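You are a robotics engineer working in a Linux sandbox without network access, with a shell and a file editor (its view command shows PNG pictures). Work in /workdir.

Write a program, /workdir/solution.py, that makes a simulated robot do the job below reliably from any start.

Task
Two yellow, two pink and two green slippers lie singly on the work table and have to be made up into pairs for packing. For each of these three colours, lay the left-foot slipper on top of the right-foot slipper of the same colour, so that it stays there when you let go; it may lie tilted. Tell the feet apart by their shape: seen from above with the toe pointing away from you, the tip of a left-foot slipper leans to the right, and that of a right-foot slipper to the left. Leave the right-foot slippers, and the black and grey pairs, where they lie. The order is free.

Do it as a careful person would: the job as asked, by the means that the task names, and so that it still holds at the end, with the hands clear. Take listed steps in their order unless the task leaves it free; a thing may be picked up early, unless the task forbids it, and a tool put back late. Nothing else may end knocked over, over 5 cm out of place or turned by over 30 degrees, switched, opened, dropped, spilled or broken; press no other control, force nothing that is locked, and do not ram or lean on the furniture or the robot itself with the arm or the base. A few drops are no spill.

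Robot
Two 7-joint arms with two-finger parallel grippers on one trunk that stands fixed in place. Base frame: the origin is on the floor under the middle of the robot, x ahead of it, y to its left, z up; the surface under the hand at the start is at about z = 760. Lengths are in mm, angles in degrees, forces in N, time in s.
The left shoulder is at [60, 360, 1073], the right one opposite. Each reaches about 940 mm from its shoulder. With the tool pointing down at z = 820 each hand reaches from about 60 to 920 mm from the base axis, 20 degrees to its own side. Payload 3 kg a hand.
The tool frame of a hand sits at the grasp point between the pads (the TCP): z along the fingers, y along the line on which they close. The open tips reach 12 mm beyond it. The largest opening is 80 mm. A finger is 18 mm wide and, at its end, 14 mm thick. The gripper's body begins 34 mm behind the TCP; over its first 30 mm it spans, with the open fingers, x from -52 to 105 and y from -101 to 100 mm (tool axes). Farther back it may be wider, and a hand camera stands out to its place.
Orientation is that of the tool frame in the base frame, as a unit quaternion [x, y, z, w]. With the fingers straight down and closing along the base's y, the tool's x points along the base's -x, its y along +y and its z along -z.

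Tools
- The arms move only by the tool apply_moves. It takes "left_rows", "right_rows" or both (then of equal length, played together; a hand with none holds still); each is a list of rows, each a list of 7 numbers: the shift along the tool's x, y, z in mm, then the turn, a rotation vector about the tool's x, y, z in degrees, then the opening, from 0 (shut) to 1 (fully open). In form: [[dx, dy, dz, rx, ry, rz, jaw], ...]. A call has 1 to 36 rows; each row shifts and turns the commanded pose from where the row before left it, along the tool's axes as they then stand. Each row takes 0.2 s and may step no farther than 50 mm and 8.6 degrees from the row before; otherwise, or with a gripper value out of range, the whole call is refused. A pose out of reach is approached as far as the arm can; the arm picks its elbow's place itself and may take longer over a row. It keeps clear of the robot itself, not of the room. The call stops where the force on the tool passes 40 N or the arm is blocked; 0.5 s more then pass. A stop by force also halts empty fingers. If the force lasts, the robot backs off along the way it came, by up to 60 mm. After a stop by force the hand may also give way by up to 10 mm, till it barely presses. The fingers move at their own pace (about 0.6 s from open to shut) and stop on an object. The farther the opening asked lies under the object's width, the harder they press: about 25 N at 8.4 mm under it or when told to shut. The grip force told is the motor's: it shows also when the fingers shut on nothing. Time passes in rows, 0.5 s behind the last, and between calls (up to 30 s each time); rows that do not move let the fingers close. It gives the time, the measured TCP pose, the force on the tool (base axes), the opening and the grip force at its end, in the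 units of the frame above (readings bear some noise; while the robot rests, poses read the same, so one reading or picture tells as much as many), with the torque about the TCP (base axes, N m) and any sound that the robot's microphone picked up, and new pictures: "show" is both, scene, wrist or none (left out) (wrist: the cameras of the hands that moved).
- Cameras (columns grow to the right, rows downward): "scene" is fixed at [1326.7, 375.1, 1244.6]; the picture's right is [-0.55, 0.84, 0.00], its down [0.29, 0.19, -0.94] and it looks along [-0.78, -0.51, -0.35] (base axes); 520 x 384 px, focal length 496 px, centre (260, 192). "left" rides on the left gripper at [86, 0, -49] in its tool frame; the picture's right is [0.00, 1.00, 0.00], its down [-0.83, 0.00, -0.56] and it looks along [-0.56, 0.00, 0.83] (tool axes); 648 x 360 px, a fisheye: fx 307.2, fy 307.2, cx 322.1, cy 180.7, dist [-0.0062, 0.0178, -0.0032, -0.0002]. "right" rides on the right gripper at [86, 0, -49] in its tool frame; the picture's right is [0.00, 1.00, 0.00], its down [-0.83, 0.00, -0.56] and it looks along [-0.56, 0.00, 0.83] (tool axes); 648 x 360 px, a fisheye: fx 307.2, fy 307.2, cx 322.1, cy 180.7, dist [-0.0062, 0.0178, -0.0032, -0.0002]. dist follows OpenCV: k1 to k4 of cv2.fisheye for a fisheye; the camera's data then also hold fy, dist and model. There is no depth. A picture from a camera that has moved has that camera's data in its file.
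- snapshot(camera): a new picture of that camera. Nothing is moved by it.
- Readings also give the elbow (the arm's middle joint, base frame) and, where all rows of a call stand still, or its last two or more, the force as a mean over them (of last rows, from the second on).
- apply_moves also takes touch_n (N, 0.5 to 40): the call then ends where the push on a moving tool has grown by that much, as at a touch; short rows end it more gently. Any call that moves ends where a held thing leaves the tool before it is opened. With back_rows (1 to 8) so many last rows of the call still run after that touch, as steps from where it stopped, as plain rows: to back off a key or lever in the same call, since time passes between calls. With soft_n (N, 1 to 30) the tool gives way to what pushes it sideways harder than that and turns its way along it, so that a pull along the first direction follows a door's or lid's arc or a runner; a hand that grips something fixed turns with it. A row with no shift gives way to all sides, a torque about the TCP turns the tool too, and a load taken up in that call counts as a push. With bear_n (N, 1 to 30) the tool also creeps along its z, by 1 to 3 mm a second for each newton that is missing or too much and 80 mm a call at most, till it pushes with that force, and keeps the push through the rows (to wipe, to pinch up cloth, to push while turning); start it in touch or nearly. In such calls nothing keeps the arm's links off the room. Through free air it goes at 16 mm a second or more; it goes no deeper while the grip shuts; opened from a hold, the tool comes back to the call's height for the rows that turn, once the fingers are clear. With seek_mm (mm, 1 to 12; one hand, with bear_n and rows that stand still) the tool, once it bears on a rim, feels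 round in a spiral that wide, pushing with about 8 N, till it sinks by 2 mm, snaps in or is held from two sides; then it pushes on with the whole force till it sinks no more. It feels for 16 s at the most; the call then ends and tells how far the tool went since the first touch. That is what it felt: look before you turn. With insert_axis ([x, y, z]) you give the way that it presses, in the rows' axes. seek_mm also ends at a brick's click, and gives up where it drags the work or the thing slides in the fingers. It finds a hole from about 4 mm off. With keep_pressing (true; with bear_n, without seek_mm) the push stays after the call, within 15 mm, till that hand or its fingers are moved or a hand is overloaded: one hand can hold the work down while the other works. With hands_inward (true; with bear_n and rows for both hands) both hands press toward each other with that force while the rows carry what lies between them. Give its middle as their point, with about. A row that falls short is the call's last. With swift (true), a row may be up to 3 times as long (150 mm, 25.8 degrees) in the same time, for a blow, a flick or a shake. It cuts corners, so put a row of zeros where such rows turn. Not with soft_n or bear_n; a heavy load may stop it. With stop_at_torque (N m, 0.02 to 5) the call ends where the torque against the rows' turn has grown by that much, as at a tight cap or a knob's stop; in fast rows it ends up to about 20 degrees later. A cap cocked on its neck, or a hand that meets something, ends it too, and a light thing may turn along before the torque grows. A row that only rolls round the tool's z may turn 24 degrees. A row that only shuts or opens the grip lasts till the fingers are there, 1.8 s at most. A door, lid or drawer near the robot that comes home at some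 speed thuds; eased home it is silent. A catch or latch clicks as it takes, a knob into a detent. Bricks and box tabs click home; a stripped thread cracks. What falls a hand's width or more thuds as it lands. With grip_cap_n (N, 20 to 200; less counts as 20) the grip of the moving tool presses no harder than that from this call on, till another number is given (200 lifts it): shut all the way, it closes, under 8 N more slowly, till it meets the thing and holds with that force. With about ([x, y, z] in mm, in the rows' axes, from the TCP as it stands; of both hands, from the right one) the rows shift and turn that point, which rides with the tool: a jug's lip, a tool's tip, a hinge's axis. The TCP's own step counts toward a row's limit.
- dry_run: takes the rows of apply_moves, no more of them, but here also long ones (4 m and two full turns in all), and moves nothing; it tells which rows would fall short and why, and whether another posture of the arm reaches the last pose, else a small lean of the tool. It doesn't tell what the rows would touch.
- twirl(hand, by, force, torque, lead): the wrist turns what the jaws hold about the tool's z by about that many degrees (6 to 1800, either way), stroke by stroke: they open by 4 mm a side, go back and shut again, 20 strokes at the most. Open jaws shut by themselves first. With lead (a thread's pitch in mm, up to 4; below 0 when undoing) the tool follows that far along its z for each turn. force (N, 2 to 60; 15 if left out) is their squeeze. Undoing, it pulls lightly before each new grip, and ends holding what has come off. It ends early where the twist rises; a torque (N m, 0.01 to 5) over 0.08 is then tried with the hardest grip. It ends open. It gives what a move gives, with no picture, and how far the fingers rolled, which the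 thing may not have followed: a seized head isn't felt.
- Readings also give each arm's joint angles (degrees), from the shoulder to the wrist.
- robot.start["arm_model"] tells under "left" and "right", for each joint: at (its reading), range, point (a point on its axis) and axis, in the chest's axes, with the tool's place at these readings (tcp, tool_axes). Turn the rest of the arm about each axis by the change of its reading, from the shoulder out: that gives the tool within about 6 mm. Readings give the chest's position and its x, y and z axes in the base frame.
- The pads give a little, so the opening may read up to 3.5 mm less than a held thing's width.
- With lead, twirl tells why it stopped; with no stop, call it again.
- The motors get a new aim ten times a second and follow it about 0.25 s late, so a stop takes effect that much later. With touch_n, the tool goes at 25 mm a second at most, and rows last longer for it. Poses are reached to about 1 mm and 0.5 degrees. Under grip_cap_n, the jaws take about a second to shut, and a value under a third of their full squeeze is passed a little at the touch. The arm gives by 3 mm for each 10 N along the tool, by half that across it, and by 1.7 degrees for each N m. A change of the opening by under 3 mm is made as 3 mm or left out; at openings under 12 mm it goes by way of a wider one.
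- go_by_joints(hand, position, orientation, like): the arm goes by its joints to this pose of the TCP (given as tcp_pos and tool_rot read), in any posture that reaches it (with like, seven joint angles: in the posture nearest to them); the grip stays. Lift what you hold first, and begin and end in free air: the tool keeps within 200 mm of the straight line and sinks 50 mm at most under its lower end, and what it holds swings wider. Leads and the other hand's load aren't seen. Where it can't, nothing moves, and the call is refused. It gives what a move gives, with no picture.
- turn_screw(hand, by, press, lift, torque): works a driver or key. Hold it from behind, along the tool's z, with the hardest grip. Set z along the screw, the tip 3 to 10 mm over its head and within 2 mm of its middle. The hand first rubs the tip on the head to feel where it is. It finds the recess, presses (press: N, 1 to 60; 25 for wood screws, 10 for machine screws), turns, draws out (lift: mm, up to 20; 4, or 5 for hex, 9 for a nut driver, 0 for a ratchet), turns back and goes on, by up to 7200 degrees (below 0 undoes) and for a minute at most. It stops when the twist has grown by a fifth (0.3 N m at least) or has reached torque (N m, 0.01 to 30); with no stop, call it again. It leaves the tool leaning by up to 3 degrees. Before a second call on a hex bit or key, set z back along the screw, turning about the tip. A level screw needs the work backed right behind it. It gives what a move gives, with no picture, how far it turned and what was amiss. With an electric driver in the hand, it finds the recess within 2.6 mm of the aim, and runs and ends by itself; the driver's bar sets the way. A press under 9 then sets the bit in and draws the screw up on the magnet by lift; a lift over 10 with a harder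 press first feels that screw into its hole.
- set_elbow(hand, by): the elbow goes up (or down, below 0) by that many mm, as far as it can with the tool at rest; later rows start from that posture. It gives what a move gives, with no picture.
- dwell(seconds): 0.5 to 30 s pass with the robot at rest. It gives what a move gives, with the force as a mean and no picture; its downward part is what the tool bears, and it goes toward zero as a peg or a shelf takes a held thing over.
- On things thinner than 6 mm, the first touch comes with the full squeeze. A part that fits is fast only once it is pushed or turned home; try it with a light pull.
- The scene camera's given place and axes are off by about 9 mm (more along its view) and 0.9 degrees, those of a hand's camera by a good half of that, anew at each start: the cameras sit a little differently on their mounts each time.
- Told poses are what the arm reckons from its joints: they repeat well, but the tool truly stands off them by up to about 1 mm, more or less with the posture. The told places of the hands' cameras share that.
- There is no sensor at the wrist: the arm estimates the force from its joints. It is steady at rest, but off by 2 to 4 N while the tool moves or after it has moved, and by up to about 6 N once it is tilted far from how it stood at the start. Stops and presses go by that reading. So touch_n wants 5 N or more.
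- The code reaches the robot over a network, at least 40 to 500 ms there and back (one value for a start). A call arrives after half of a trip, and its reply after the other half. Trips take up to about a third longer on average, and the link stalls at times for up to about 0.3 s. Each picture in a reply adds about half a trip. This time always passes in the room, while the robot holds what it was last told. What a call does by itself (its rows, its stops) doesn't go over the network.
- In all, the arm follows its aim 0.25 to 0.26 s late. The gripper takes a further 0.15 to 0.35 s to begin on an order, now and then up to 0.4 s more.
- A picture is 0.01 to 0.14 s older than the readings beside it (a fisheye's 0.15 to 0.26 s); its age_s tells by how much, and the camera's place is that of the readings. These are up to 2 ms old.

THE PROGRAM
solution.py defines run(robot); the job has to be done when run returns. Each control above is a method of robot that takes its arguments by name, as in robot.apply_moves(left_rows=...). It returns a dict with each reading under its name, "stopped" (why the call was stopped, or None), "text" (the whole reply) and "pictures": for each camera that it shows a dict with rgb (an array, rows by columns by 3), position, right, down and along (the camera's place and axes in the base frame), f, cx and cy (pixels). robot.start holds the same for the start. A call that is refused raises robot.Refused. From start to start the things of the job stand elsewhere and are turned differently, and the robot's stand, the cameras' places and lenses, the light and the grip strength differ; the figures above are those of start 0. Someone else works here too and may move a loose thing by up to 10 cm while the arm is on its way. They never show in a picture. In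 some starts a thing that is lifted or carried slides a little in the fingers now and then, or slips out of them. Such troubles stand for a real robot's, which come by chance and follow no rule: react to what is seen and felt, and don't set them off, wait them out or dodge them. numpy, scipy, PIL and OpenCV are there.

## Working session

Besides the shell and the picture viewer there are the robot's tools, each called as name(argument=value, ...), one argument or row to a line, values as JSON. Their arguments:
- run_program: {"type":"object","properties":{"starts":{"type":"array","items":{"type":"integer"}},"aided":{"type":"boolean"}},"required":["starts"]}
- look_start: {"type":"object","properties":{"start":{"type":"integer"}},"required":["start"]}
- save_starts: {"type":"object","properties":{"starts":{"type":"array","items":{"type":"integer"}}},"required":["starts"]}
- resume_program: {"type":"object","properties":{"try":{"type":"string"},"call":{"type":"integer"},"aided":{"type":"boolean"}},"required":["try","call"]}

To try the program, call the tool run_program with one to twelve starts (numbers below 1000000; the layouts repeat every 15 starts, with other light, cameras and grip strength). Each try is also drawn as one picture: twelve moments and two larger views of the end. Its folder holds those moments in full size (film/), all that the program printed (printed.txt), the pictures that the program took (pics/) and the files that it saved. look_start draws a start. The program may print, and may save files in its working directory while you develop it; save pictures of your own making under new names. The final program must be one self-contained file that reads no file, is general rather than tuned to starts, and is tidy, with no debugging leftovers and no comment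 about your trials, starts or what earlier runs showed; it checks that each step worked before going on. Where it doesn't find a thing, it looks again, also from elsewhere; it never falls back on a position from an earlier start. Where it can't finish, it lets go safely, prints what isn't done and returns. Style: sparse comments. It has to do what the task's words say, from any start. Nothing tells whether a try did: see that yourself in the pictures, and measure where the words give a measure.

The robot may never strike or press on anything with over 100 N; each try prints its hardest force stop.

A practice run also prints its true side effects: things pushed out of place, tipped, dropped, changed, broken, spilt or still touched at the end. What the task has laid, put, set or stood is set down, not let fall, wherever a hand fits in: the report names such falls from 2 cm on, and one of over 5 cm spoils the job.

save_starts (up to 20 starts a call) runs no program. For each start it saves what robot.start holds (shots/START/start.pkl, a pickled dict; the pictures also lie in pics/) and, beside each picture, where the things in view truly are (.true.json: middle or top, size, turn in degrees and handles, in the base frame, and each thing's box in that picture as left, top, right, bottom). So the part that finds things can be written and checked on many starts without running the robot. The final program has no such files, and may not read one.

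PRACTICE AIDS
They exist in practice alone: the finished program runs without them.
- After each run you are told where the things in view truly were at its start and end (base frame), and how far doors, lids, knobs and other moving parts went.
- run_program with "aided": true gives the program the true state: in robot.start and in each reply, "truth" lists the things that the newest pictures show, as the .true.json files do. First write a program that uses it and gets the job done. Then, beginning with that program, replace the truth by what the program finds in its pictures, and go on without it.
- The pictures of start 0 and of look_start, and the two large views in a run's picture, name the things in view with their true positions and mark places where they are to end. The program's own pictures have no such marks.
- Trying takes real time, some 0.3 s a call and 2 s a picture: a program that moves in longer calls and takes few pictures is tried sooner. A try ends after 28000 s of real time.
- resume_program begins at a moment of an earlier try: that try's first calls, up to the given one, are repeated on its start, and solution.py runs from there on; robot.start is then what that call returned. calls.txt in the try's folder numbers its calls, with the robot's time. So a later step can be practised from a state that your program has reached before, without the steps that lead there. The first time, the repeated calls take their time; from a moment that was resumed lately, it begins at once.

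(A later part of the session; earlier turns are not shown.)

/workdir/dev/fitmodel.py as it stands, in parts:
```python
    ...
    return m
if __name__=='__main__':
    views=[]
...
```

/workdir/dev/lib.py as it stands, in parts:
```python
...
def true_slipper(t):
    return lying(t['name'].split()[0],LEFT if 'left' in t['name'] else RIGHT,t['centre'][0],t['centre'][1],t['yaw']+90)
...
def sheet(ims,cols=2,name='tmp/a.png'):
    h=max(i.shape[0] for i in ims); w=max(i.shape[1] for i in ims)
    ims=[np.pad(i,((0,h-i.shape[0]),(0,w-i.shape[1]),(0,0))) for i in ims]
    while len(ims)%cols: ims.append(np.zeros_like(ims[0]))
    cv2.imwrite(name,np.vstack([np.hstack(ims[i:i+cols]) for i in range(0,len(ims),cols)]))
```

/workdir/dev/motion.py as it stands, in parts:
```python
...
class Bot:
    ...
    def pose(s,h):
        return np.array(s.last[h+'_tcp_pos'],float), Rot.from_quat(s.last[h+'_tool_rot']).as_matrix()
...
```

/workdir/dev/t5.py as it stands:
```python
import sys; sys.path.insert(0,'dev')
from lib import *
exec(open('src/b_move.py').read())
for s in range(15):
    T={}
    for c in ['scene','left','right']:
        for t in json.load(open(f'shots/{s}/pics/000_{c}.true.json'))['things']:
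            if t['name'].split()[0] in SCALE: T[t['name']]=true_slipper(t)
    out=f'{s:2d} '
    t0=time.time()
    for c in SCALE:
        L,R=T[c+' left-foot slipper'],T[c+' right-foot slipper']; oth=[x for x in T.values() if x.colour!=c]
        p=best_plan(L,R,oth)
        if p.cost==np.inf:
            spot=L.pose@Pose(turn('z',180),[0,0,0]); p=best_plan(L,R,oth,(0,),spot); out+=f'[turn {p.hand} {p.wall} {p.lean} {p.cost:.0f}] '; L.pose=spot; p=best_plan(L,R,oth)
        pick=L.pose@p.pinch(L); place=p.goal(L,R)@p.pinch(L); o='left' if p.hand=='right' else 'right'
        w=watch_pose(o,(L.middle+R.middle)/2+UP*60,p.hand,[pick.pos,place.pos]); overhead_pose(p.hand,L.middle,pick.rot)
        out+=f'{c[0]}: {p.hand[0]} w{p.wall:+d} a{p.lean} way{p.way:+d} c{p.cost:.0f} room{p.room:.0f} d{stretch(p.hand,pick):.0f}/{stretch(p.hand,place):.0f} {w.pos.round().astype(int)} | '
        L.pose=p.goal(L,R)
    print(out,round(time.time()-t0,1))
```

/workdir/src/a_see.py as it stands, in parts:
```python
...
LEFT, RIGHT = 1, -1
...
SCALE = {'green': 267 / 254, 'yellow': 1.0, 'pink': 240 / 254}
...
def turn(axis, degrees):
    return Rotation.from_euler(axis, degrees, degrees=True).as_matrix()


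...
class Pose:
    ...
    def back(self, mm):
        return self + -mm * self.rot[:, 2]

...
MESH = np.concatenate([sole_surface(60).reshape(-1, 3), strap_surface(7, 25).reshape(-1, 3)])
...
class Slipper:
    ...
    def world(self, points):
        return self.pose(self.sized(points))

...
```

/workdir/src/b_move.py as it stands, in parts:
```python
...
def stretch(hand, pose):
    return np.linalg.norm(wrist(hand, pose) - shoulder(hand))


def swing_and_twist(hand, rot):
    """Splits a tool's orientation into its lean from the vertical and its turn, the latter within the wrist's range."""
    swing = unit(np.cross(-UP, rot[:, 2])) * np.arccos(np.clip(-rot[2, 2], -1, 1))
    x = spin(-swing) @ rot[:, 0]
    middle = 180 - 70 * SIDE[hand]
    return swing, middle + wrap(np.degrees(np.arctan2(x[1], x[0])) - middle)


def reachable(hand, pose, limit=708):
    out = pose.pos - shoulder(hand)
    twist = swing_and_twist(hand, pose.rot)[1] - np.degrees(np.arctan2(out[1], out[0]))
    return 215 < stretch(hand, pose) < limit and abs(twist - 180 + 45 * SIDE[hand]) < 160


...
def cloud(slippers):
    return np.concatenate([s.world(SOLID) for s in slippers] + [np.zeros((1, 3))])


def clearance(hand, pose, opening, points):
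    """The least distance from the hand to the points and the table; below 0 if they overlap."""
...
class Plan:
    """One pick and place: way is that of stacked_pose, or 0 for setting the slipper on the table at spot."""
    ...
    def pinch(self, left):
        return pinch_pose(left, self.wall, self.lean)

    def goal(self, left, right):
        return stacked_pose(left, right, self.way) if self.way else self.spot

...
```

```bash
cd /workdir && cat solution.py && cat dev/exp1.py dev/motion.py && ls runs/005_start1 runs/008_start7 runs/008_start7/pics && cat runs/008_start7/calls.txt | head -40 && python dev/t5.py
```

```text
import numpy as np, pickle
from scipy.spatial.transform import Rotation as Rot, Slerp

def toolR(yaw, pitch=0.0, roll=0.0):
    """yaw: heading of the camera's view (0: +x). pitch>0: fingers lean toward the heading."""
    base = np.array([[-1.,0,0],[0,1,0],[0,0,-1]])
    return Rot.from_euler('z',yaw,degrees=True).as_matrix() @ Rot.from_euler('x',roll,degrees=True).as_matrix() @ Rot.from_euler('y',-pitch,degrees=True).as_matrix() @ base

class Bot:
    def __init__(s, robot):
        s.r=robot; s.last=robot.start; s.jaw={'left':1.0,'right':1.0}; s.shots=[]
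    def pose(s,h):
        return np.array(s.last[h+'_tcp_pos'],float), Rot.from_quat(s.last[h+'_tool_rot']).as_matrix()
    def rows(s,h,p1,R1,step=45,turn=8,jaw=None):
        p0,R0=s.pose(h)
        rv=Rot.from_matrix(R0.T@R1).as_rotvec(degrees=True)
        n=max(1,int(np.ceil(max(np.linalg.norm(p1-p0)/step,np.linalg.norm(rv)/turn))))
        out=[]
        for i in range(n):
            Ri=R0@Rot.from_rotvec(rv*i/n,degrees=True).as_matrix()
            out.append([*(Ri.T@(p1-p0)/n),*(rv/n),s.jaw[h] if jaw is None else jaw])
        return [[float(v) for v in r] for r in out]
    def move(s,h,p,R,step=45,turn=8,jaw=None,**kw):
        if jaw is not None: s.jaw[h]=jaw
        rows=s.rows(h,np.array(p,float),R,step,turn)
        for k in range(0,len(rows),36):
            s.last=s.r.apply_moves(**{h+'_rows':rows[k:k+36]},**kw)
            if s.last['stopped']:
                print('stopped',s.last['stopped']); break
        return s.last
    def snap(s,c,tag=''):
        r=s.r.snapshot(camera=c)
        pic=r['pictures'][c]
        s.shots.append(dict(pic=pic,tag=tag,cam=c,truth=r.get('truth'),state={k:v for k,v in s.last.items() if k not in('pictures','truth','arm_model')}))
        return pic
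    def save(s,name='shots.pkl'):
        pickle.dump(s.shots,open(name,'wb'))

def cam_pose(target,dist,yaw,elev):
    """TCP pose that puts the hand camera at dist from target, looking down by elev along heading yaw."""
    R=toolR(yaw,55.8-elev)
    along=R@np.array([-0.562,0,0.827])
    c=np.array(target,float)-along*dist
    return c-R@np.array([86,0,-49.]),R

def rx(a): return Rot.from_euler('x',a,degrees=True).as_matrix()
def ry(a): return Rot.from_euler('y',a,degrees=True).as_matrix()
def rz(a): return Rot.from_euler('z',a,degrees=True).as_matrix()
def tframe(t): return rz(t['yaw']+90),np.array([t['centre'][0],t['centre'][1],760.])
def tell(b,tag,col,r=None):
    r=r or b.last
    print(tag,[(t['name'].split()[1][0],t['centre'],t['yaw'],t['tilt'],t['foot_top_z']) for t in r['truth'] if t['name'].startswith(col)])
def turn_to(b,h,p,yaw):
    q,R=b.pose(h)
    y0=np.degrees(np.arctan2(-R[1,0],-R[0,0]))
    sg=1 if h=='right' else -1
    y0=(sg*y0+90)%360-90; y1=(sg*yaw+90)%360-90
    b.move(h,(q+p)/2,toolR(sg*(y0+y1)/2)); b.move(h,p,toolR(yaw))
def stack(b,T,h,col,side,alpha,roll,gu,gw,back=25,op=26,tilt=19):
    robot=b.r
    L=T[col+' left-foot slipper']; Q=T[col+' right-foot slipper']; k=L['size'][1]/254
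    R,o=tframe(L)
    Rg=rx(side*roll)@ry(-alpha)@np.diag([1.,-1,-1])
    pg=np.array([gu,(43.5 if side>0 else -44)*k,gw+30*(k-1)])
    Rt=R@Rg; pt=o+R@pg
    turn_to(b,h,pt+[-50,0,200],L['yaw']+270)
    b.move(h,pt-Rt[:,2]*70+[0,0,30],Rt,jaw=op/80)
    b.move(h,pt-Rt[:,2]*40,Rt); b.snap(h,'pre')
    b.move(h,pt,Rt,step=8,touch_n=8); b.move(h,pt,Rt,step=8,touch_n=8)
    print('at',(b.pose(h)[0]-pt).round(1),b.last[h+'_wrist_force'],b.last[h+'_joint angles']); b.snap(h,'at'); tell(b,'before',col)
    b.jaw[h]=0
    b.last=robot.apply_moves(**{h+'_rows':[[0,0,0,0,0,0,0]]})
    print('shut',b.last[h+'_opening'],b.last[h+'_finger_force'],b.last[h+'_wrist_force'],b.last[h+'_torque']); tell(b,'shut',col); b.snap(h,'shut')
    b.move(h,pt+[0,0,120],Rt,step=20); b.last=robot.dwell(seconds=1)
    print('up',b.last[h+'_opening'],b.last[h+'_finger_force'],b.last[h+'_wrist_force'],b.last[h+'_torque']); b.snap(h,'up'); b.snap('scene','up'); tell(b,'up',col)
    R2,o2=tframe(Q)
    same=R2[0,0]>0
    Rs=R2@(np.eye(3) if same else rz(180))@ry(-tilt if same else tilt)
    apex=o2+R2@np.array([12*k,3,76*k])
    uc=(8+back) if same else (8-back)
    os_=apex-Rs@np.array([uc*k,0,0])
    Rp=Rs@Rg; pp=os_+Rs@pg
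    b.move(h,pp+[0,0,60],Rp,step=25); b.move(h,pp+[0,0,15],Rp,step=15); b.last=robot.dwell(seconds=.5); print(b.last[h+'_wrist_force'],(b.pose(h)[0]-pp).round(1)); b.snap(h,'over');b.snap('scene','over'); tell(b,'over',col)
    b.move(h,pp+[0,0,-10],Rp,step=3,touch_n=5)
    print('down',(b.pose(h)[0]-pp).round(1),b.last[h+'_wrist_force'],b.last[h+'_torque']); b.snap('scene','down'); tell(b,'down',col)
    b.jaw[h]=op/80
    b.last=robot.apply_moves(**{h+'_rows':[[0,0,0,0,0,0,op/80]]}); b.last=robot.dwell(seconds=1); tell(b,'open',col)
    p,Rp=b.pose(h)
    b.move(h,p-Rp[:,2]*50,Rp,step=10); b.move(h,p-Rp[:,2]*50+[0,0,100],Rp); b.last=robot.dwell(seconds=3); b.snap(h,'end'); b.snap('scene','end'); tell(b,'end',col)
    b.move(h,[450,350 if h=='left' else -350,1100],toolR(180))
def run(robot):
    b=Bot(robot)
    for c in ('scene','left','right'):
        b.shots.append(dict(pic=robot.start['pictures'][c],tag='start',cam=c,truth=robot.start.get('truth'),state={k:v for k,v in robot.start.items() if k not in('pictures','truth')}))
    def shot(h,tag):
        b.last=robot.dwell(seconds=0.5); b.snap(h,tag); print(h,tag,b.pose(h)[0],b.last[h+'_joint angles'],b.last[h+'_elbow'])
    def down(h,c):
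        R=toolR(180,-34); b.move(h,np.array(c)-R@[86,0,-49.],R); shot(h,'down')
    for h,s in (('left',1),('right',-1)):
        b.move(h,[480,s*330,1080],toolR(-s*80,5)); shot(h,'side')
        b.move(h,[420,s*480,1120],toolR(-s*175))
    for h,s in (('left',1),('right',-1)):
        down(h,[490,s*150-30,1130]); down(h,[760,s*150-60,1130])
        b.move(h,[420,s*480,1120],toolR(180))
    b.snap('scene','end')
    b.save()

def rx(a): return Rot.from_euler('x',a,degrees=True).as_matrix()
def ry(a): return Rot.from_euler('y',a,degrees=True).as_matrix()
def rz(a): return Rot.from_euler('z',a,degrees=True).as_matrix()
def tframe(t): return rz(t['yaw']+90),np.array([t['centre'][0],t['centre'][1],760.])
def tell(b,tag,col,r=None):
    r=r or b.last
    print(tag,[(t['name'].split()[1][0],t['centre'],t['yaw'],t['tilt'],t['foot_top_z']) for t in r['truth'] if t['name'].startswith(col)])
def turn_to(b,h,p,yaw):
    q,R=b.pose(h)
    y0=np.degrees(np.arctan2(-R[1,0],-R[0,0]))
    sg=1 if h=='right' else -1
    y0=(sg*y0+90)%360-90; y1=(sg*yaw+90)%360-90
    b.move(h,(q+p)/2,toolR(sg*(y0+y1)/2)); b.move(h,p,toolR(yaw))
def stack(b,T,h,col,side,alpha,roll,gu,gw,back=25,op=26,tilt=19):
    robot=b.r
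    L=T[col+' left-foot slipper']; Q=T[col+' right-foot slipper']; k=L['size'][1]/254
    R,o=tframe(L)
    Rg=rx(side*roll)@ry(-alpha)@np.diag([1.,-1,-1])
    pg=np.array([gu,(43.5 if side>0 else -44)*k,gw+30*(k-1)])
    Rt=R@Rg; pt=o+R@pg
    turn_to(b,h,pt+[-50,0,200],L['yaw']+270)
    b.move(h,pt-Rt[:,2]*70+[0,0,30],Rt,jaw=op/80)
    b.move(h,pt-Rt[:,2]*40,Rt); b.snap(h,'pre')
    b.move(h,pt,Rt,step=8,touch_n=8); b.move(h,pt,Rt,step=8,touch_n=8)
    print('at',(b.pose(h)[0]-pt).round(1),b.last[h+'_wrist_force'],b.last[h+'_joint angles']); b.snap(h,'at'); tell(b,'before',col)
    b.jaw[h]=0
    b.last=robot.apply_moves(**{h+'_rows':[[0,0,0,0,0,0,0]]})
    print('shut',b.last[h+'_opening'],b.last[h+'_finger_force'],b.last[h+'_wrist_force'],b.last[h+'_torque']); tell(b,'shut',col); b.snap(h,'shut')
    b.move(h,pt+[0,0,120],Rt,step=20); b.last=robot.dwell(seconds=1)
    print('up',b.last[h+'_opening'],b.last[h+'_finger_force'],b.last[h+'_wrist_force'],b.last[h+'_torque']); b.snap(h,'up'); b.snap('scene','up'); tell(b,'up',col)
    R2,o2=tframe(Q)
    same=R2[0,0]>0
    Rs=R2@(np.eye(3) if same else rz(180))@ry(-tilt if same else tilt)
    apex=o2+R2@np.array([12*k,3,76*k])
    uc=(8+back) if same else (8-back)
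    os_=apex-Rs@np.array([uc*k,0,0])
    Rp=Rs@Rg; pp=os_+Rs@pg
    b.move(h,pp+[0,0,60],Rp,step=25); b.move(h,pp+[0,0,15],Rp,step=15); b.last=robot.dwell(seconds=.5); print(b.last[h+'_wrist_force'],(b.pose(h)[0]-pp).round(1)); b.snap(h,'over');b.snap('scene','over'); tell(b,'over',col)
    b.move(h,pp+[0,0,-10],Rp,step=3,touch_n=5)
    print('down',(b.pose(h)[0]-pp).round(1),b.last[h+'_wrist_force'],b.last[h+'_torque']); b.snap('scene','down'); tell(b,'down',col)
    b.jaw[h]=op/80
    b.last=robot.apply_moves(**{h+'_rows':[[0,0,0,0,0,0,op/80]]}); b.last=robot.dwell(seconds=1); tell(b,'open',col)
    p,Rp=b.pose(h)
    b.move(h,p-Rp[:,2]*50,Rp,step=10); b.move(h,p-Rp[:,2]*50+[0,0,100],Rp); b.last=robot.dwell(seconds=3); b.snap(h,'end'); b.snap('scene','end'); tell(b,'end',col)
    b.move(h,[450,350 if h=='left' else -350,1100],toolR(180))
import numpy as np, pickle
from scipy.spatial.transform import Rotation as Rot, Slerp

def toolR(yaw, pitch=0.0, roll=0.0):
    """yaw: heading of the camera's view (0: +x). pitch>0: fingers lean toward the heading."""
    base = np.array([[-1.,0,0],[0,1,0],[0,0,-1]])
    return Rot.from_euler('z',yaw,degrees=True).as_matrix() @ Rot.from_euler('x',roll,degrees=True).as_matrix() @ Rot.from_euler('y',-pitch,degrees=True).as_matrix() @ base

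class Bot:
    def __init__(s, robot):
        s.r=robot; s.last=robot.start; s.jaw={'left':1.0,'right':1.0}; s.shots=[]
    def pose(s,h):
        return np.array(s.last[h+'_tcp_pos'],float), Rot.from_quat(s.last[h+'_tool_rot']).as_matrix()
    def rows(s,h,p1,R1,step=45,turn=8,jaw=None):
        p0,R0=s.pose(h)
        rv=Rot.from_matrix(R0.T@R1).as_rotvec(degrees=True)
        n=max(1,int(np.ceil(max(np.linalg.norm(p1-p0)/step,np.linalg.norm(rv)/turn))))
        out=[]
        for i in range(n):
            Ri=R0@Rot.from_rotvec(rv*i/n,degrees=True).as_matrix()
            out.append([*(Ri.T@(p1-p0)/n),*(rv/n),s.jaw[h] if jaw is None else jaw])
        return [[float(v) for v in r] for r in out]
    def move(s,h,p,R,step=45,turn=8,jaw=None,**kw):
        if jaw is not None: s.jaw[h]=jaw
        rows=s.rows(h,np.array(p,float),R,step,turn)
        for k in range(0,len(rows),36):
            s.last=s.r.apply_moves(**{h+'_rows':rows[k:k+36]},**kw)
            if s.last['stopped']:
                print('stopped',s.last['stopped']); break
        return s.last
    def snap(s,c,tag=''):
        r=s.r.snapshot(camera=c)
        pic=r['pictures'][c]
        s.shots.append(dict(pic=pic,tag=tag,cam=c,truth=r.get('truth'),state={k:v for k,v in s.last.items() if k not in('pictures','truth','arm_model')}))
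        return pic
    def save(s,name='shots.pkl'):
        pickle.dump(s.shots,open(name,'wb'))

def cam_pose(target,dist,yaw,elev):
    """TCP pose that puts the hand camera at dist from target, looking down by elev along heading yaw."""
    R=toolR(yaw,55.8-elev)
    along=R@np.array([-0.562,0,0.827])
    c=np.array(target,float)-along*dist
    return c-R@np.array([86,0,-49.]),R
runs/005_start1:
calls.txt
film
film.png
pics
printed.txt
shots.pkl
solution.py

runs/008_start7:
calls.txt
film
film.png
pics
printed.txt
shots.pkl
solution.py

runs/008_start7/pics:
000_left.json
000_left.png
000_right.json
000_right.png
000_scene.json
000_scene.png
003_left.json
003_left.png
008_right.json
008_right.png
013_left.json
013_left.png
017_left.json
017_left.png
022_right.json
022_right.png
026_right.json
026_right.png
028_scene.json
028_scene.png
1 2.9 s apply_moves
2 4.2 s dwell
3 4.5 s snapshot
4 7.8 s apply_moves
5 10.8 s apply_moves
6 12.1 s dwell
7 12.4 s snapshot
8 15.7 s apply_moves
9 18.3 s apply_moves
10 19.6 s dwell
11 19.9 s snapshot
12 22.2 s apply_moves
13 23.5 s dwell
14 23.8 s snapshot
15 27.2 s apply_moves
16 29.4 s apply_moves
17 30.7 s dwell
18 30.9 s snapshot
19 33.3 s apply_moves
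20 34.6 s dwell
21 34.9 s snapshot
22 37.8 s apply_moves
23 38.1 s snapshot
 0 g: r w-1 a30 way+1 c0 room28 d645/566 [ 749  253 1152] | y: l w+1 a30 way+1 c15 room-1 d492/505 [ 493 -421 1104] | p: r w+1 a30 way+1 c3 room11 d534/379 [ 552  449 1173] |  0.4
 1 g: r w-1 a30 way+1 c0 room18 d664/548 [ 774  307 1129] | y: r w+1 a30 way-1 c2 room14 d415/297 [ 460  277 1198] | p: r w-1 a30 way+1 c1 room13 d517/373 [ 420  442 1126] |  0.4
 2 g: r w+1 a30 way+1 c0 room28 d576/457 [ 702  275 1199] | y: l w+1 a30 way-1 c4 room14 d482/607 [ 446 -391 1109] | p: r w+1 a30 way+1 c2 room23 d465/323 [ 494  397 1173] |  0.4
 3 g: r w+1 a30 way-1 c0 room28 d594/626 [ 695  212 1199] | y: r w+1 a30 way-1 c3 room26 d320/283 [ 458  142 1198] | p: l w+1 a30 way+1 c2 room22 d311/345 [ 389 -303 1126] |  0.3
 4 g: r w-1 a30 way-1 c0 room13 d606/659 [ 760  251 1129] | y: l w+1 a30 way+1 c14 room-0 d424/431 [ 429 -383 1104] | p: r w-1 a30 way+1 c1 room12 d524/381 [ 398  443 1126] |  0.3
 5 g: r w+1 a30 way+1 c0 room28 d656/591 [ 720  310 1199] | y: l w+1 a30 way+1 c3 room14 d459/512 [ 549 -412 1104] | p: r w-1 a30 way+1 c0 room12 d529/386 [ 439  425 1126] |  0.4
 6 g: r w+1 a30 way-1 c0 room28 d562/592 [ 734  186 1199] | y: l w+1 a30 way+1 c17 room-0 d530/551 [ 446 -391 1109] | p: l w+1 a30 way+1 c3 room23 d307/342 [ 394 -309 1126] |  0.3
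 7 [turn left 1 10 inf] g: r w-1 a50 way-1 c6 room15 d700/702 [ 765  374 1152] | y: l w+1 a30 way+1 c13 room1 d413/433 [ 517 -329 1104] | p: r w-1 a30 way+1 c2 room12 d542/398 [ 550  442 1126] |  0.3
 8 g: r w+1 a30 way+1 c0 room28 d618/452 [ 661  227 1176] | y: l w+1 a30 way+1 c16 room-0 d487/517 [ 543 -440 1104] | p: r w+1 a30 way+1 c2 room23 d459/317 [ 366  445 1196] |  0.4
 9 g: r w-1 a30 way+1 c0 room28 d591/603 [ 716   95 1152] | y: l w+1 a30 way+1 c17 room-0 d571/585 [ 446 -391 1109] | p: l w+1 a30 way+1 c1 room23 d354/381 [ 450 -321 1126] |  0.3
10 g: r w+1 a30 way+1 c0 room28 d658/580 [ 709  359 1199] | y: r w+1 a30 way-1 c0 room14 d384/344 [ 489  238 1198] | p: r w-1 a30 way+1 c0 room12 d488/344 [ 411  409 1126] |  0.4
11 g: r w+1 a30 way-1 c0 room28 d586/668 [ 720  161 1199] | y: l w+1 a30 way+1 c17 room-0 d560/577 [ 446 -391 1109] | p: l w+1 a30 way+1 c1 room23 d339/370 [ 425 -326 1126] |  0.3
12 g: l w+1 a30 way+1 c0 room28 d596/609 [ 776 -291 1129] | y: l w+1 a30 way+1 c3 room14 d452/541 [ 503 -421 1127] | p: r w-1 a30 way+1 c1 room12 d525/381 [ 367  448 1126] |  0.4
13 g: r w-1 a30 way+1 c0 room18 d671/540 [ 750  235 1129] | y: l w+1 a30 way+1 c2 room14 d476/452 [ 473 -400 1104] | p: r w-1 a30 way+1 c1 room12 d565/421 [ 482  441 1126] |  0.4
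14 g: r w-1 a50 way-1 c12 room6 d627/702 [ 780  242 1129] | y: l w+1 a30 way+1 c15 room0 d526/555 [ 558 -446 1104] | p: r w+1 a30 way+1 c1 room23 d495/357 [ 503  426 1173] |  0.3
```

View /workdir/start0/pics/000_scene.png

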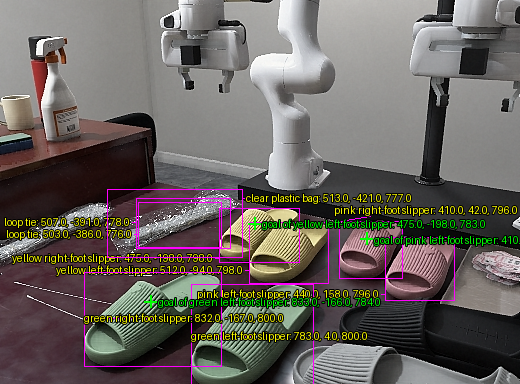

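```bash
cd /workdir && cat > dev/t6.py <<'EOF'
import sys; sys.path.insert(0,'dev')
from lib import *
exec(open('src/b_move.py').read())
def layout(s):
    T={}
    for c in ['scene','left','right']:
        for t in json.load(open(f'shots/{s}/pics/000_{c}.true.json'))['things']:
            if t['name'].split()[0] in SCALE: T[t['name']]=true_slipper(t)
    return T
if __name__=='__main__':
  ims=[]
  for s in range(15):
    T=layout(s)
    im=np.full((420,400,3),255,np.uint8)
    P=lambda p:np.c_[(350-p[:,1])*0.5,(1050-p[:,0])*0.5].astype(np.int32)
    for n,t in T.items():
        col={'g':(0,160,0),'y':(0,190,220),'p':(180,100,255)}[n[0]]
        cv2.polylines(im,[P(t.world(MESH[120:180]))],True,col,2 if t.foot==LEFT else 1)
        cv2.polylines(im,[P(t.world(MESH[300:325])),P(t.world(MESH[-25:]))],False,col,1)
    cv2.putText(im,str(s),(5,20),0,0.7,(0,0,0)); ims.append(im)
    c='yellow'
    L,R=T[c+' left-foot slipper'],T[c+' right-foot slipper']; oth=[x for x in T.values() if x.colour!=c]
    out=''
    for wall in (1,-1):
      for way in (1,-1):
        p=Plan('left',wall,30,way)
        pick,place=L.pose@p.pinch(L),p.goal(L,R)@p.pinch(L)
        r=[min(clearance('left',q,22,cloud([o])) for o in [R]+oth) for q in (pick,pick.back(20),pick.back(45),place,place.back(40))]
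        out+=f' w{wall}way{way} {np.round(r).astype(int)}'
    print(s,out)
  sheet(ims,5)
EOF
python dev/t6.py
```

```text
0  w1way1 [ -1   5  25  72 118] w1way-1 [ -1   5  25  34 132] w-1way1 [ -6  -1  10  74 118] w-1way-1 [ -6  -1  10  34 132]
1  w1way1 [ 14  24  38  72 118] w1way-1 [ 14  24  38  34 132] w-1way1 [ 26  43  64  74 118] w-1way-1 [ 26  43  64  34 132]
2  w1way1 [ 14  24  38  72 118] w1way-1 [ 14  24  38  34 132] w-1way1 [ 22  27  40  74 118] w-1way-1 [ 22  27  40  34 132]
3  w1way1 [ 26  34  50  72 118] w1way-1 [ 26  34  50  34 132] w-1way1 [ 18  22  42  74 118] w-1way-1 [ 18  22  42  34 132]
4  w1way1 [  0   5  25  72 118] w1way-1 [  0   5  25  34 132] w-1way1 [ -6   0  10  74 118] w-1way-1 [ -6   0  10  34 132]
5  w1way1 [ 14  24  38  72 118] w1way-1 [ 14  24  38  34 132] w-1way1 [ 10  22  42  74 118] w-1way-1 [ 10  22  42  34 132]
6  w1way1 [  0   5  25  72 118] w1way-1 [  0   5  25  34 132] w-1way1 [ -6   0  10  74 118] w-1way-1 [ -6   0  10  34 132]
7  w1way1 [  1   6  26  72 118] w1way-1 [  1   6  26  34 132] w-1way1 [ -6   0  11  74 118] w-1way-1 [ -6   0  11  34 132]
8  w1way1 [  0   5  25  72 118] w1way-1 [  0   5  25  34 132] w-1way1 [ -6  -1  10  74 118] w-1way-1 [ -6  -1  10  34 132]
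9  w1way1 [  0   6  25  72 118] w1way-1 [  0   6  25  34 132] w-1way1 [ -7   0  10  74 118] w-1way-1 [ -7   0  10  34 132]
10  w1way1 [ 14  23  38  72 118] w1way-1 [ 14  23  38  34 132] w-1way1 [ 10  24  48  74 118] w-1way-1 [ 10  24  48  34 132]
11  w1way1 [  0   5  25  72 118] w1way-1 [  0   5  25  34 132] w-1way1 [ -6   0  10  74 118] w-1way-1 [ -6   0  10  34 132]
12  w1way1 [ 14  24  38  72 118] w1way-1 [ 14  24  38  34 132] w-1way1 [  4  24  48  74 118] w-1way-1 [  4  24  48  34 132]
13  w1way1 [ 14  24  38  72 118] w1way-1 [ 14  24  38  34 132] w-1way1 [ 25  38  50  74 118] w-1way-1 [ 25  38  50  34 132]
14  w1way1 [  0   6  25  72 118] w1way-1 [  0   6  25  34 132] w-1way1 [ -6   0  11  74 118] w-1way-1 [ -6   0  11  34 132]
```

View /workdir/tmp/a.png

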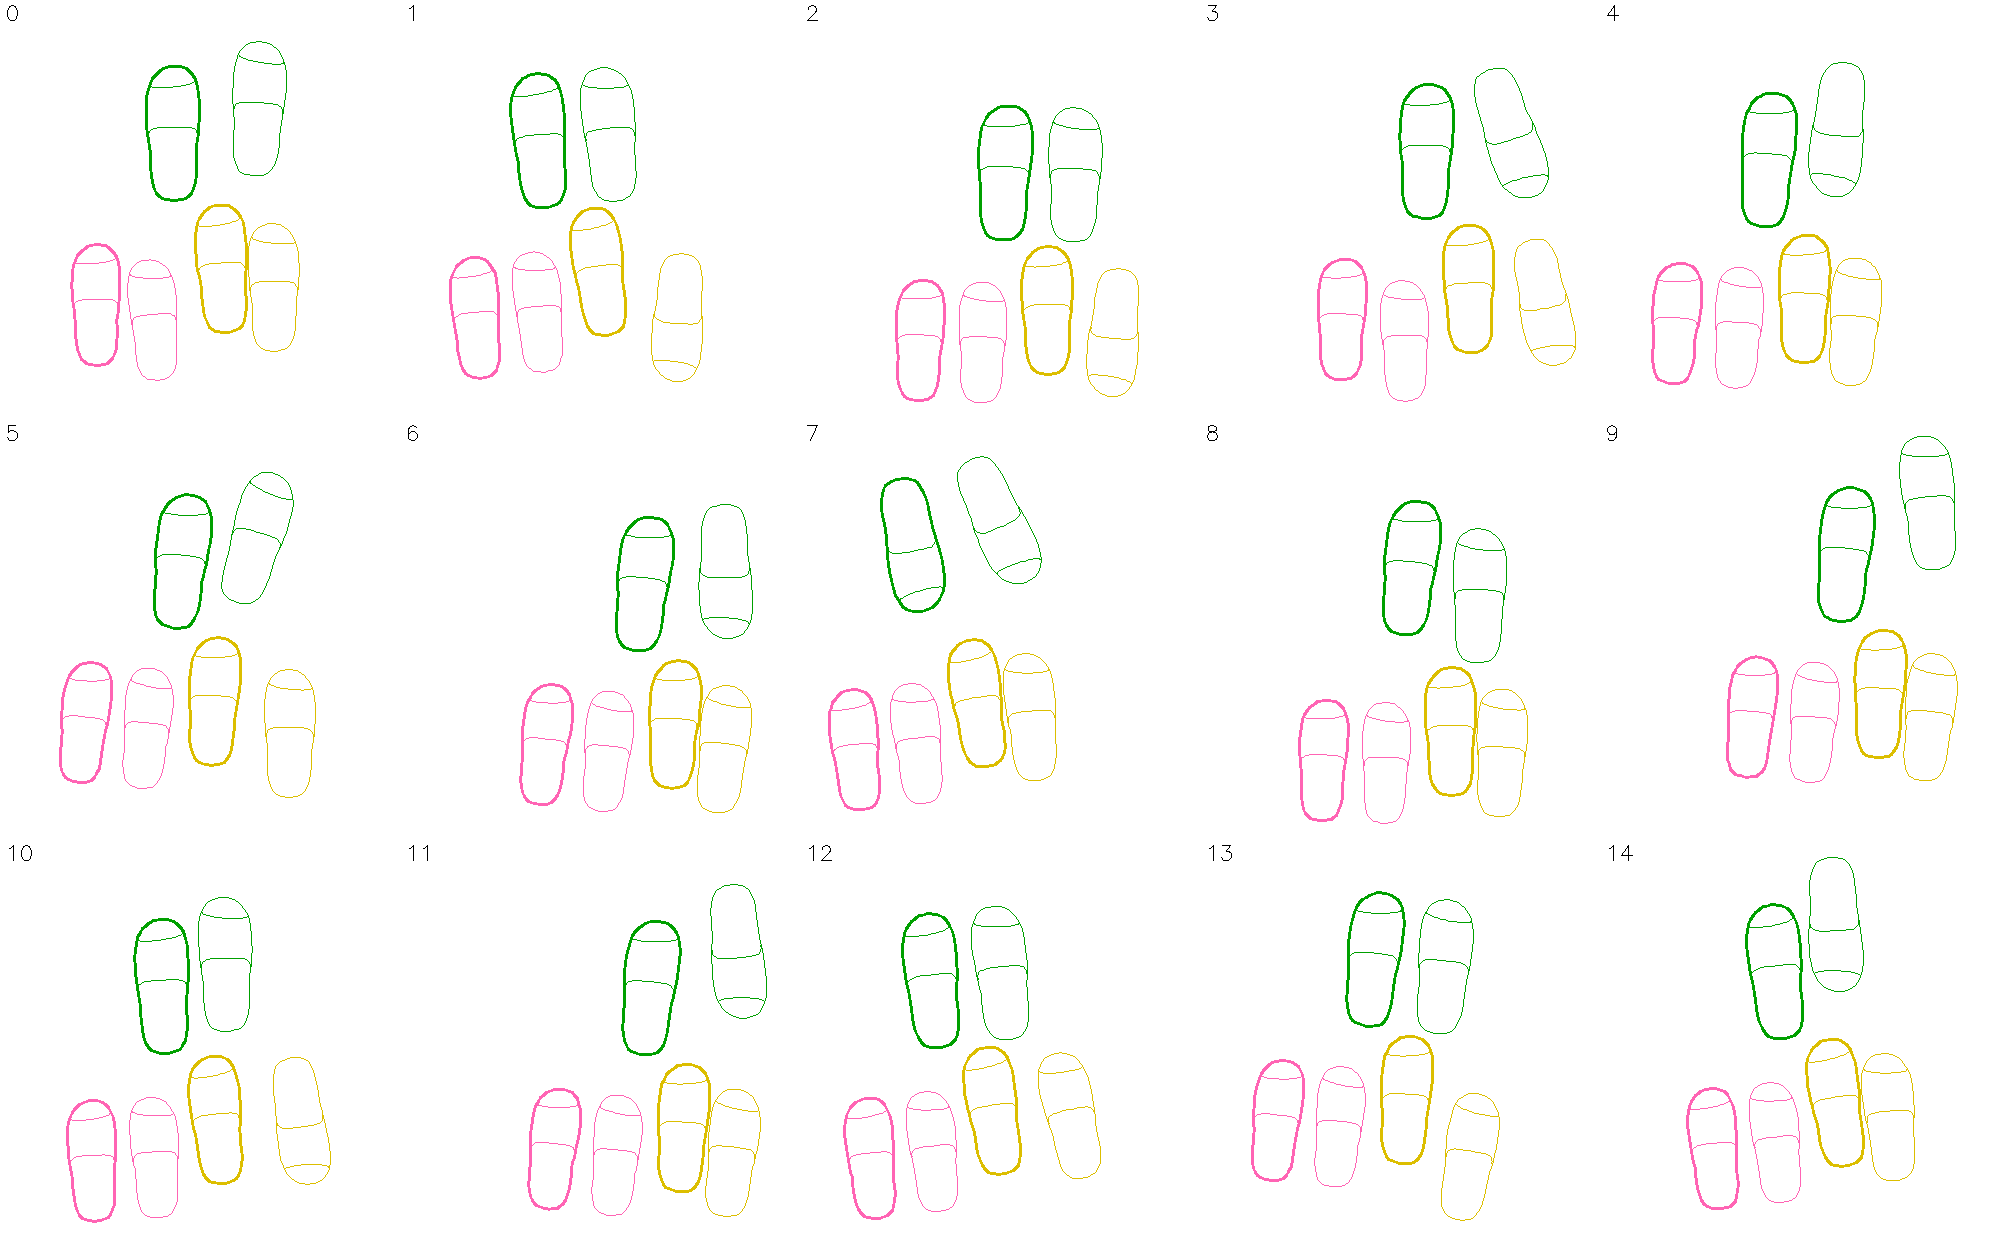

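```bash
cd /workdir && cat > dev/t7.py <<'EOF'
from t6 import *
T=layout(7); c='green'
L,R=T[c+' left-foot slipper'],T[c+' right-foot slipper']; oth=[x for x in T.values() if x.colour!=c]
print(L.pose.pos,L.heading,R.pose.pos,R.heading)
for hand in SIDE:
  for wall in (1,-1):
    for lean in (10,20,30):
        p=Plan(hand,wall,lean,0,L.pose@Pose(turn('z',180),[0,0,0]))
        pick,place=L.pose@p.pinch(L),p.goal(L,R)@p.pinch(L)
        poses=[pick, pick.back(40), pick + UP * 130, place + UP * 60, place, place.back(50)]
        print(hand,wall,lean,[int(stretch(hand,q)) for q in poses],[int(reachable(hand,q)) for q in poses],[int(swing_and_twist(hand,q.rot)[1]) for q in (pick,place)], [int(clearance(hand,q,22,cloud([R]+oth))) for q in poses])
EOF
cd /workdir && PYTHONPATH=dev python dev/t7.py; python - <<'EOF'
import pickle
s=pickle.load(open('/workdir/shots/7/start.pkl','rb'))
import pprint
pprint.pprint(s['arm_model'],width=200,compact=True)
print(s.keys())
print(s['text'] if 'text' in s else '')
EOF
```

```text
{'left': {'at': [2.85, 2.3, 3.76, 113.05, -0.16, 64.73, 6.61],
          'axis': [[0.0, 0.0, -1.0], [0.0497, 0.9988, 0.0], [-0.04, 0.002, -0.9992], [0.1151, 0.9934, -0.0026], [-0.8976, 0.1051, 0.4281], [0.1163, 0.9932, -0.0001], [0.0014, -0.0001, 1.0]],
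          'point': [[60.0, 360.0, 0.0], [60.0, 360.0, 0.0], [72.6, 359.4, 315.7], [154.5, 349.9, 312.4], [534.3, 305.6, 222.6], [534.3, 305.6, 222.6], [621.6, 295.4, 115.5]],
          'range': [[-164.0, 164.0], [-99.0, 99.0], [-164.0, 164.0], [6.0, 174.0], [-164.0, 164.0], [-33.0, 179.0], [-209.0, 119.0]],
          'slides': [False, False, False, False, False, False, False],
          'tcp': [621.4, 295.4, 15.5],
          'tool_axes': [[-1.0, 0.0011, 0.0014], [0.0011, 1.0, 0.0001], [-0.0014, 0.0001, -1.0]]},
 'right': {'at': [10.57, -18.54, 8.61, 131.78, 2.97, 66.61, 17.58],
           'axis': [[0.0, 0.0, 1.0], [-0.1835, 0.983, 0.0], [-0.3125, -0.0583, 0.9481], [-0.321, 0.9459, -0.0476], [0.8749, 0.2769, -0.3973], [-0.3018, 0.9534, 0.0], [-0.0003, -0.0001, -1.0]],
           'point': [[60.0, -360.0, 0.0], [60.0, -360.0, 0.0], [-38.7, -378.4, 299.6], [35.0, -352.1, 325.5], [400.9, -231.8, 248.6], [400.9, -231.8, 248.6], [484.8, -205.3, 141.6]],
           'range': [[-164.0, 164.0], [-99.0, 99.0], [-164.0, 164.0], [6.0, 174.0], [-164.0, 164.0], [-33.0, 179.0], [-209.0, 119.0]],
           'slides': [False, False, False, False, False, False, False],
           'tcp': [484.7, -205.3, 41.6],
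           'tool_axes': [[-1.0, 0.0004, 0.0003], [0.0004, 1.0, -0.0001], [-0.0003, -0.0001, -1.0]]}}
dict_keys(['stopped', 'text', 't', 'left_tcp_pos', 'left_tool_rot', 'left_wrist_force', 'left_torque', 'left_opening', 'left_finger_force', 'left_joint angles', 'left_elbow', 'right_tcp_pos', 'right_tool_rot', 'right_wrist_force', 'right_torque', 'right_opening', 'right_finger_force', 'right_joint angles', 'right_elbow', 'chest position', 'chest axes', 'pictures', 'arm_model'])
t: 0.0
left_tcp_pos: [621.5, 295.3, 1088.5]
left_tool_rot: [0.001, 1.0, 0.0, -0.001]
left_wrist_force: [0.0, 0.0, 0.0]
left_torque: [0.0, 0.0, 0.0]
left_opening: 79.9
left_finger_force: 0.0
left_joint angles: [2.8, 2.3, 3.8, 113.1, -0.2, 64.7, 6.6]
left_elbow: [155.1, 350.2, 1385.0]
right_tcp_pos: [484.7, -205.4, 1114.8]
right_tool_rot: [0.0, 1.0, 0.0, 0.0]
right_wrist_force: [0.0, 0.0, 0.0]
right_torque: [0.0, 0.0, 0.0]
right_opening: 79.9
right_finger_force: 0.0
right_joint angles: [10.6, -18.5, 8.6, 131.8, 3.0, 66.6, 17.6]
right_elbow: [34.9, -352.0, 1399.0]
chest position: [-0.1, -0.0, 1072.9]
chest axes: [[1.0, -0.0003, 0.0], [0.0003, 1.0, 0.0], [0.0, 0.0, 1.0]]Traceback (most recent call last):
  File "/workdir/dev/t7.py", line 1, in <module>
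    from t6 import *
  File "/workdir/dev/t6.py", line 2, in <module>
    from lib import *
  File "/workdir/dev/lib.py", line 3, in <module>
    from a_see import *
  File "/workdir/src/a_see.py", line 5, in <module>
    import cv2
ModuleNotFoundError: No module named 'cv2'
```

```bash
cd /workdir && echo $PYTHONPATH; python dev/t7.py
```

```text
[800. 126. 760.] -169.00000000000003 [848. -46. 760.] -156.00000000000003
left 1 10 [740, 744, 743, 639, 643, 632] [0, 0, 0, 1, 1, 1] [190, 10] [13, 50, 160, 90, 30, 80]
left 1 20 [764, 772, 766, 620, 626, 609] [0, 0, 0, 1, 1, 1] [189, 9] [21, 59, 158, 88, 28, 75]
left 1 30 [791, 805, 792, 604, 612, 587] [0, 0, 0, 1, 1, 1] [188, 8] [24, 62, 158, 88, 28, 70]
left -1 10 [705, 711, 708, 678, 682, 670] [1, 0, 0, 1, 1, 1] [191, 11] [30, 70, 160, 67, 12, 58]
left -1 20 [744, 757, 748, 649, 656, 633] [0, 0, 0, 1, 1, 1] [192, 12] [28, 66, 158, 88, 19, 66]
left -1 30 [778, 797, 781, 631, 641, 609] [0, 0, 0, 1, 1, 1] [193, 13] [28, 62, 158, 81, 20, 68]
right 1 10 [820, 825, 822, 781, 785, 773] [0, 0, 0, 0, 0, 0] [190, 370] [13, 50, 160, 90, 30, 80]
right 1 20 [858, 871, 861, 752, 758, 735] [0, 0, 0, 0, 0, 0] [189, 369] [21, 59, 158, 88, 28, 75]
right 1 30 [893, 912, 896, 733, 742, 710] [0, 0, 0, 0, 0, 0] [188, 368] [24, 62, 158, 88, 28, 70]
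right -1 10 [847, 852, 850, 750, 754, 743] [0, 0, 0, 0, 0, 0] [191, 371] [30, 70, 160, 67, 12, 58]
right -1 20 [874, 884, 876, 729, 735, 716] [0, 0, 0, 0, 0, 0] [192, 372] [28, 66, 158, 88, 19, 66]
right -1 30 [903, 919, 905, 712, 719, 693] [0, 0, 0, 0, 0, 1] [193, 373] [28, 62, 158, 81, 20, 68]
```

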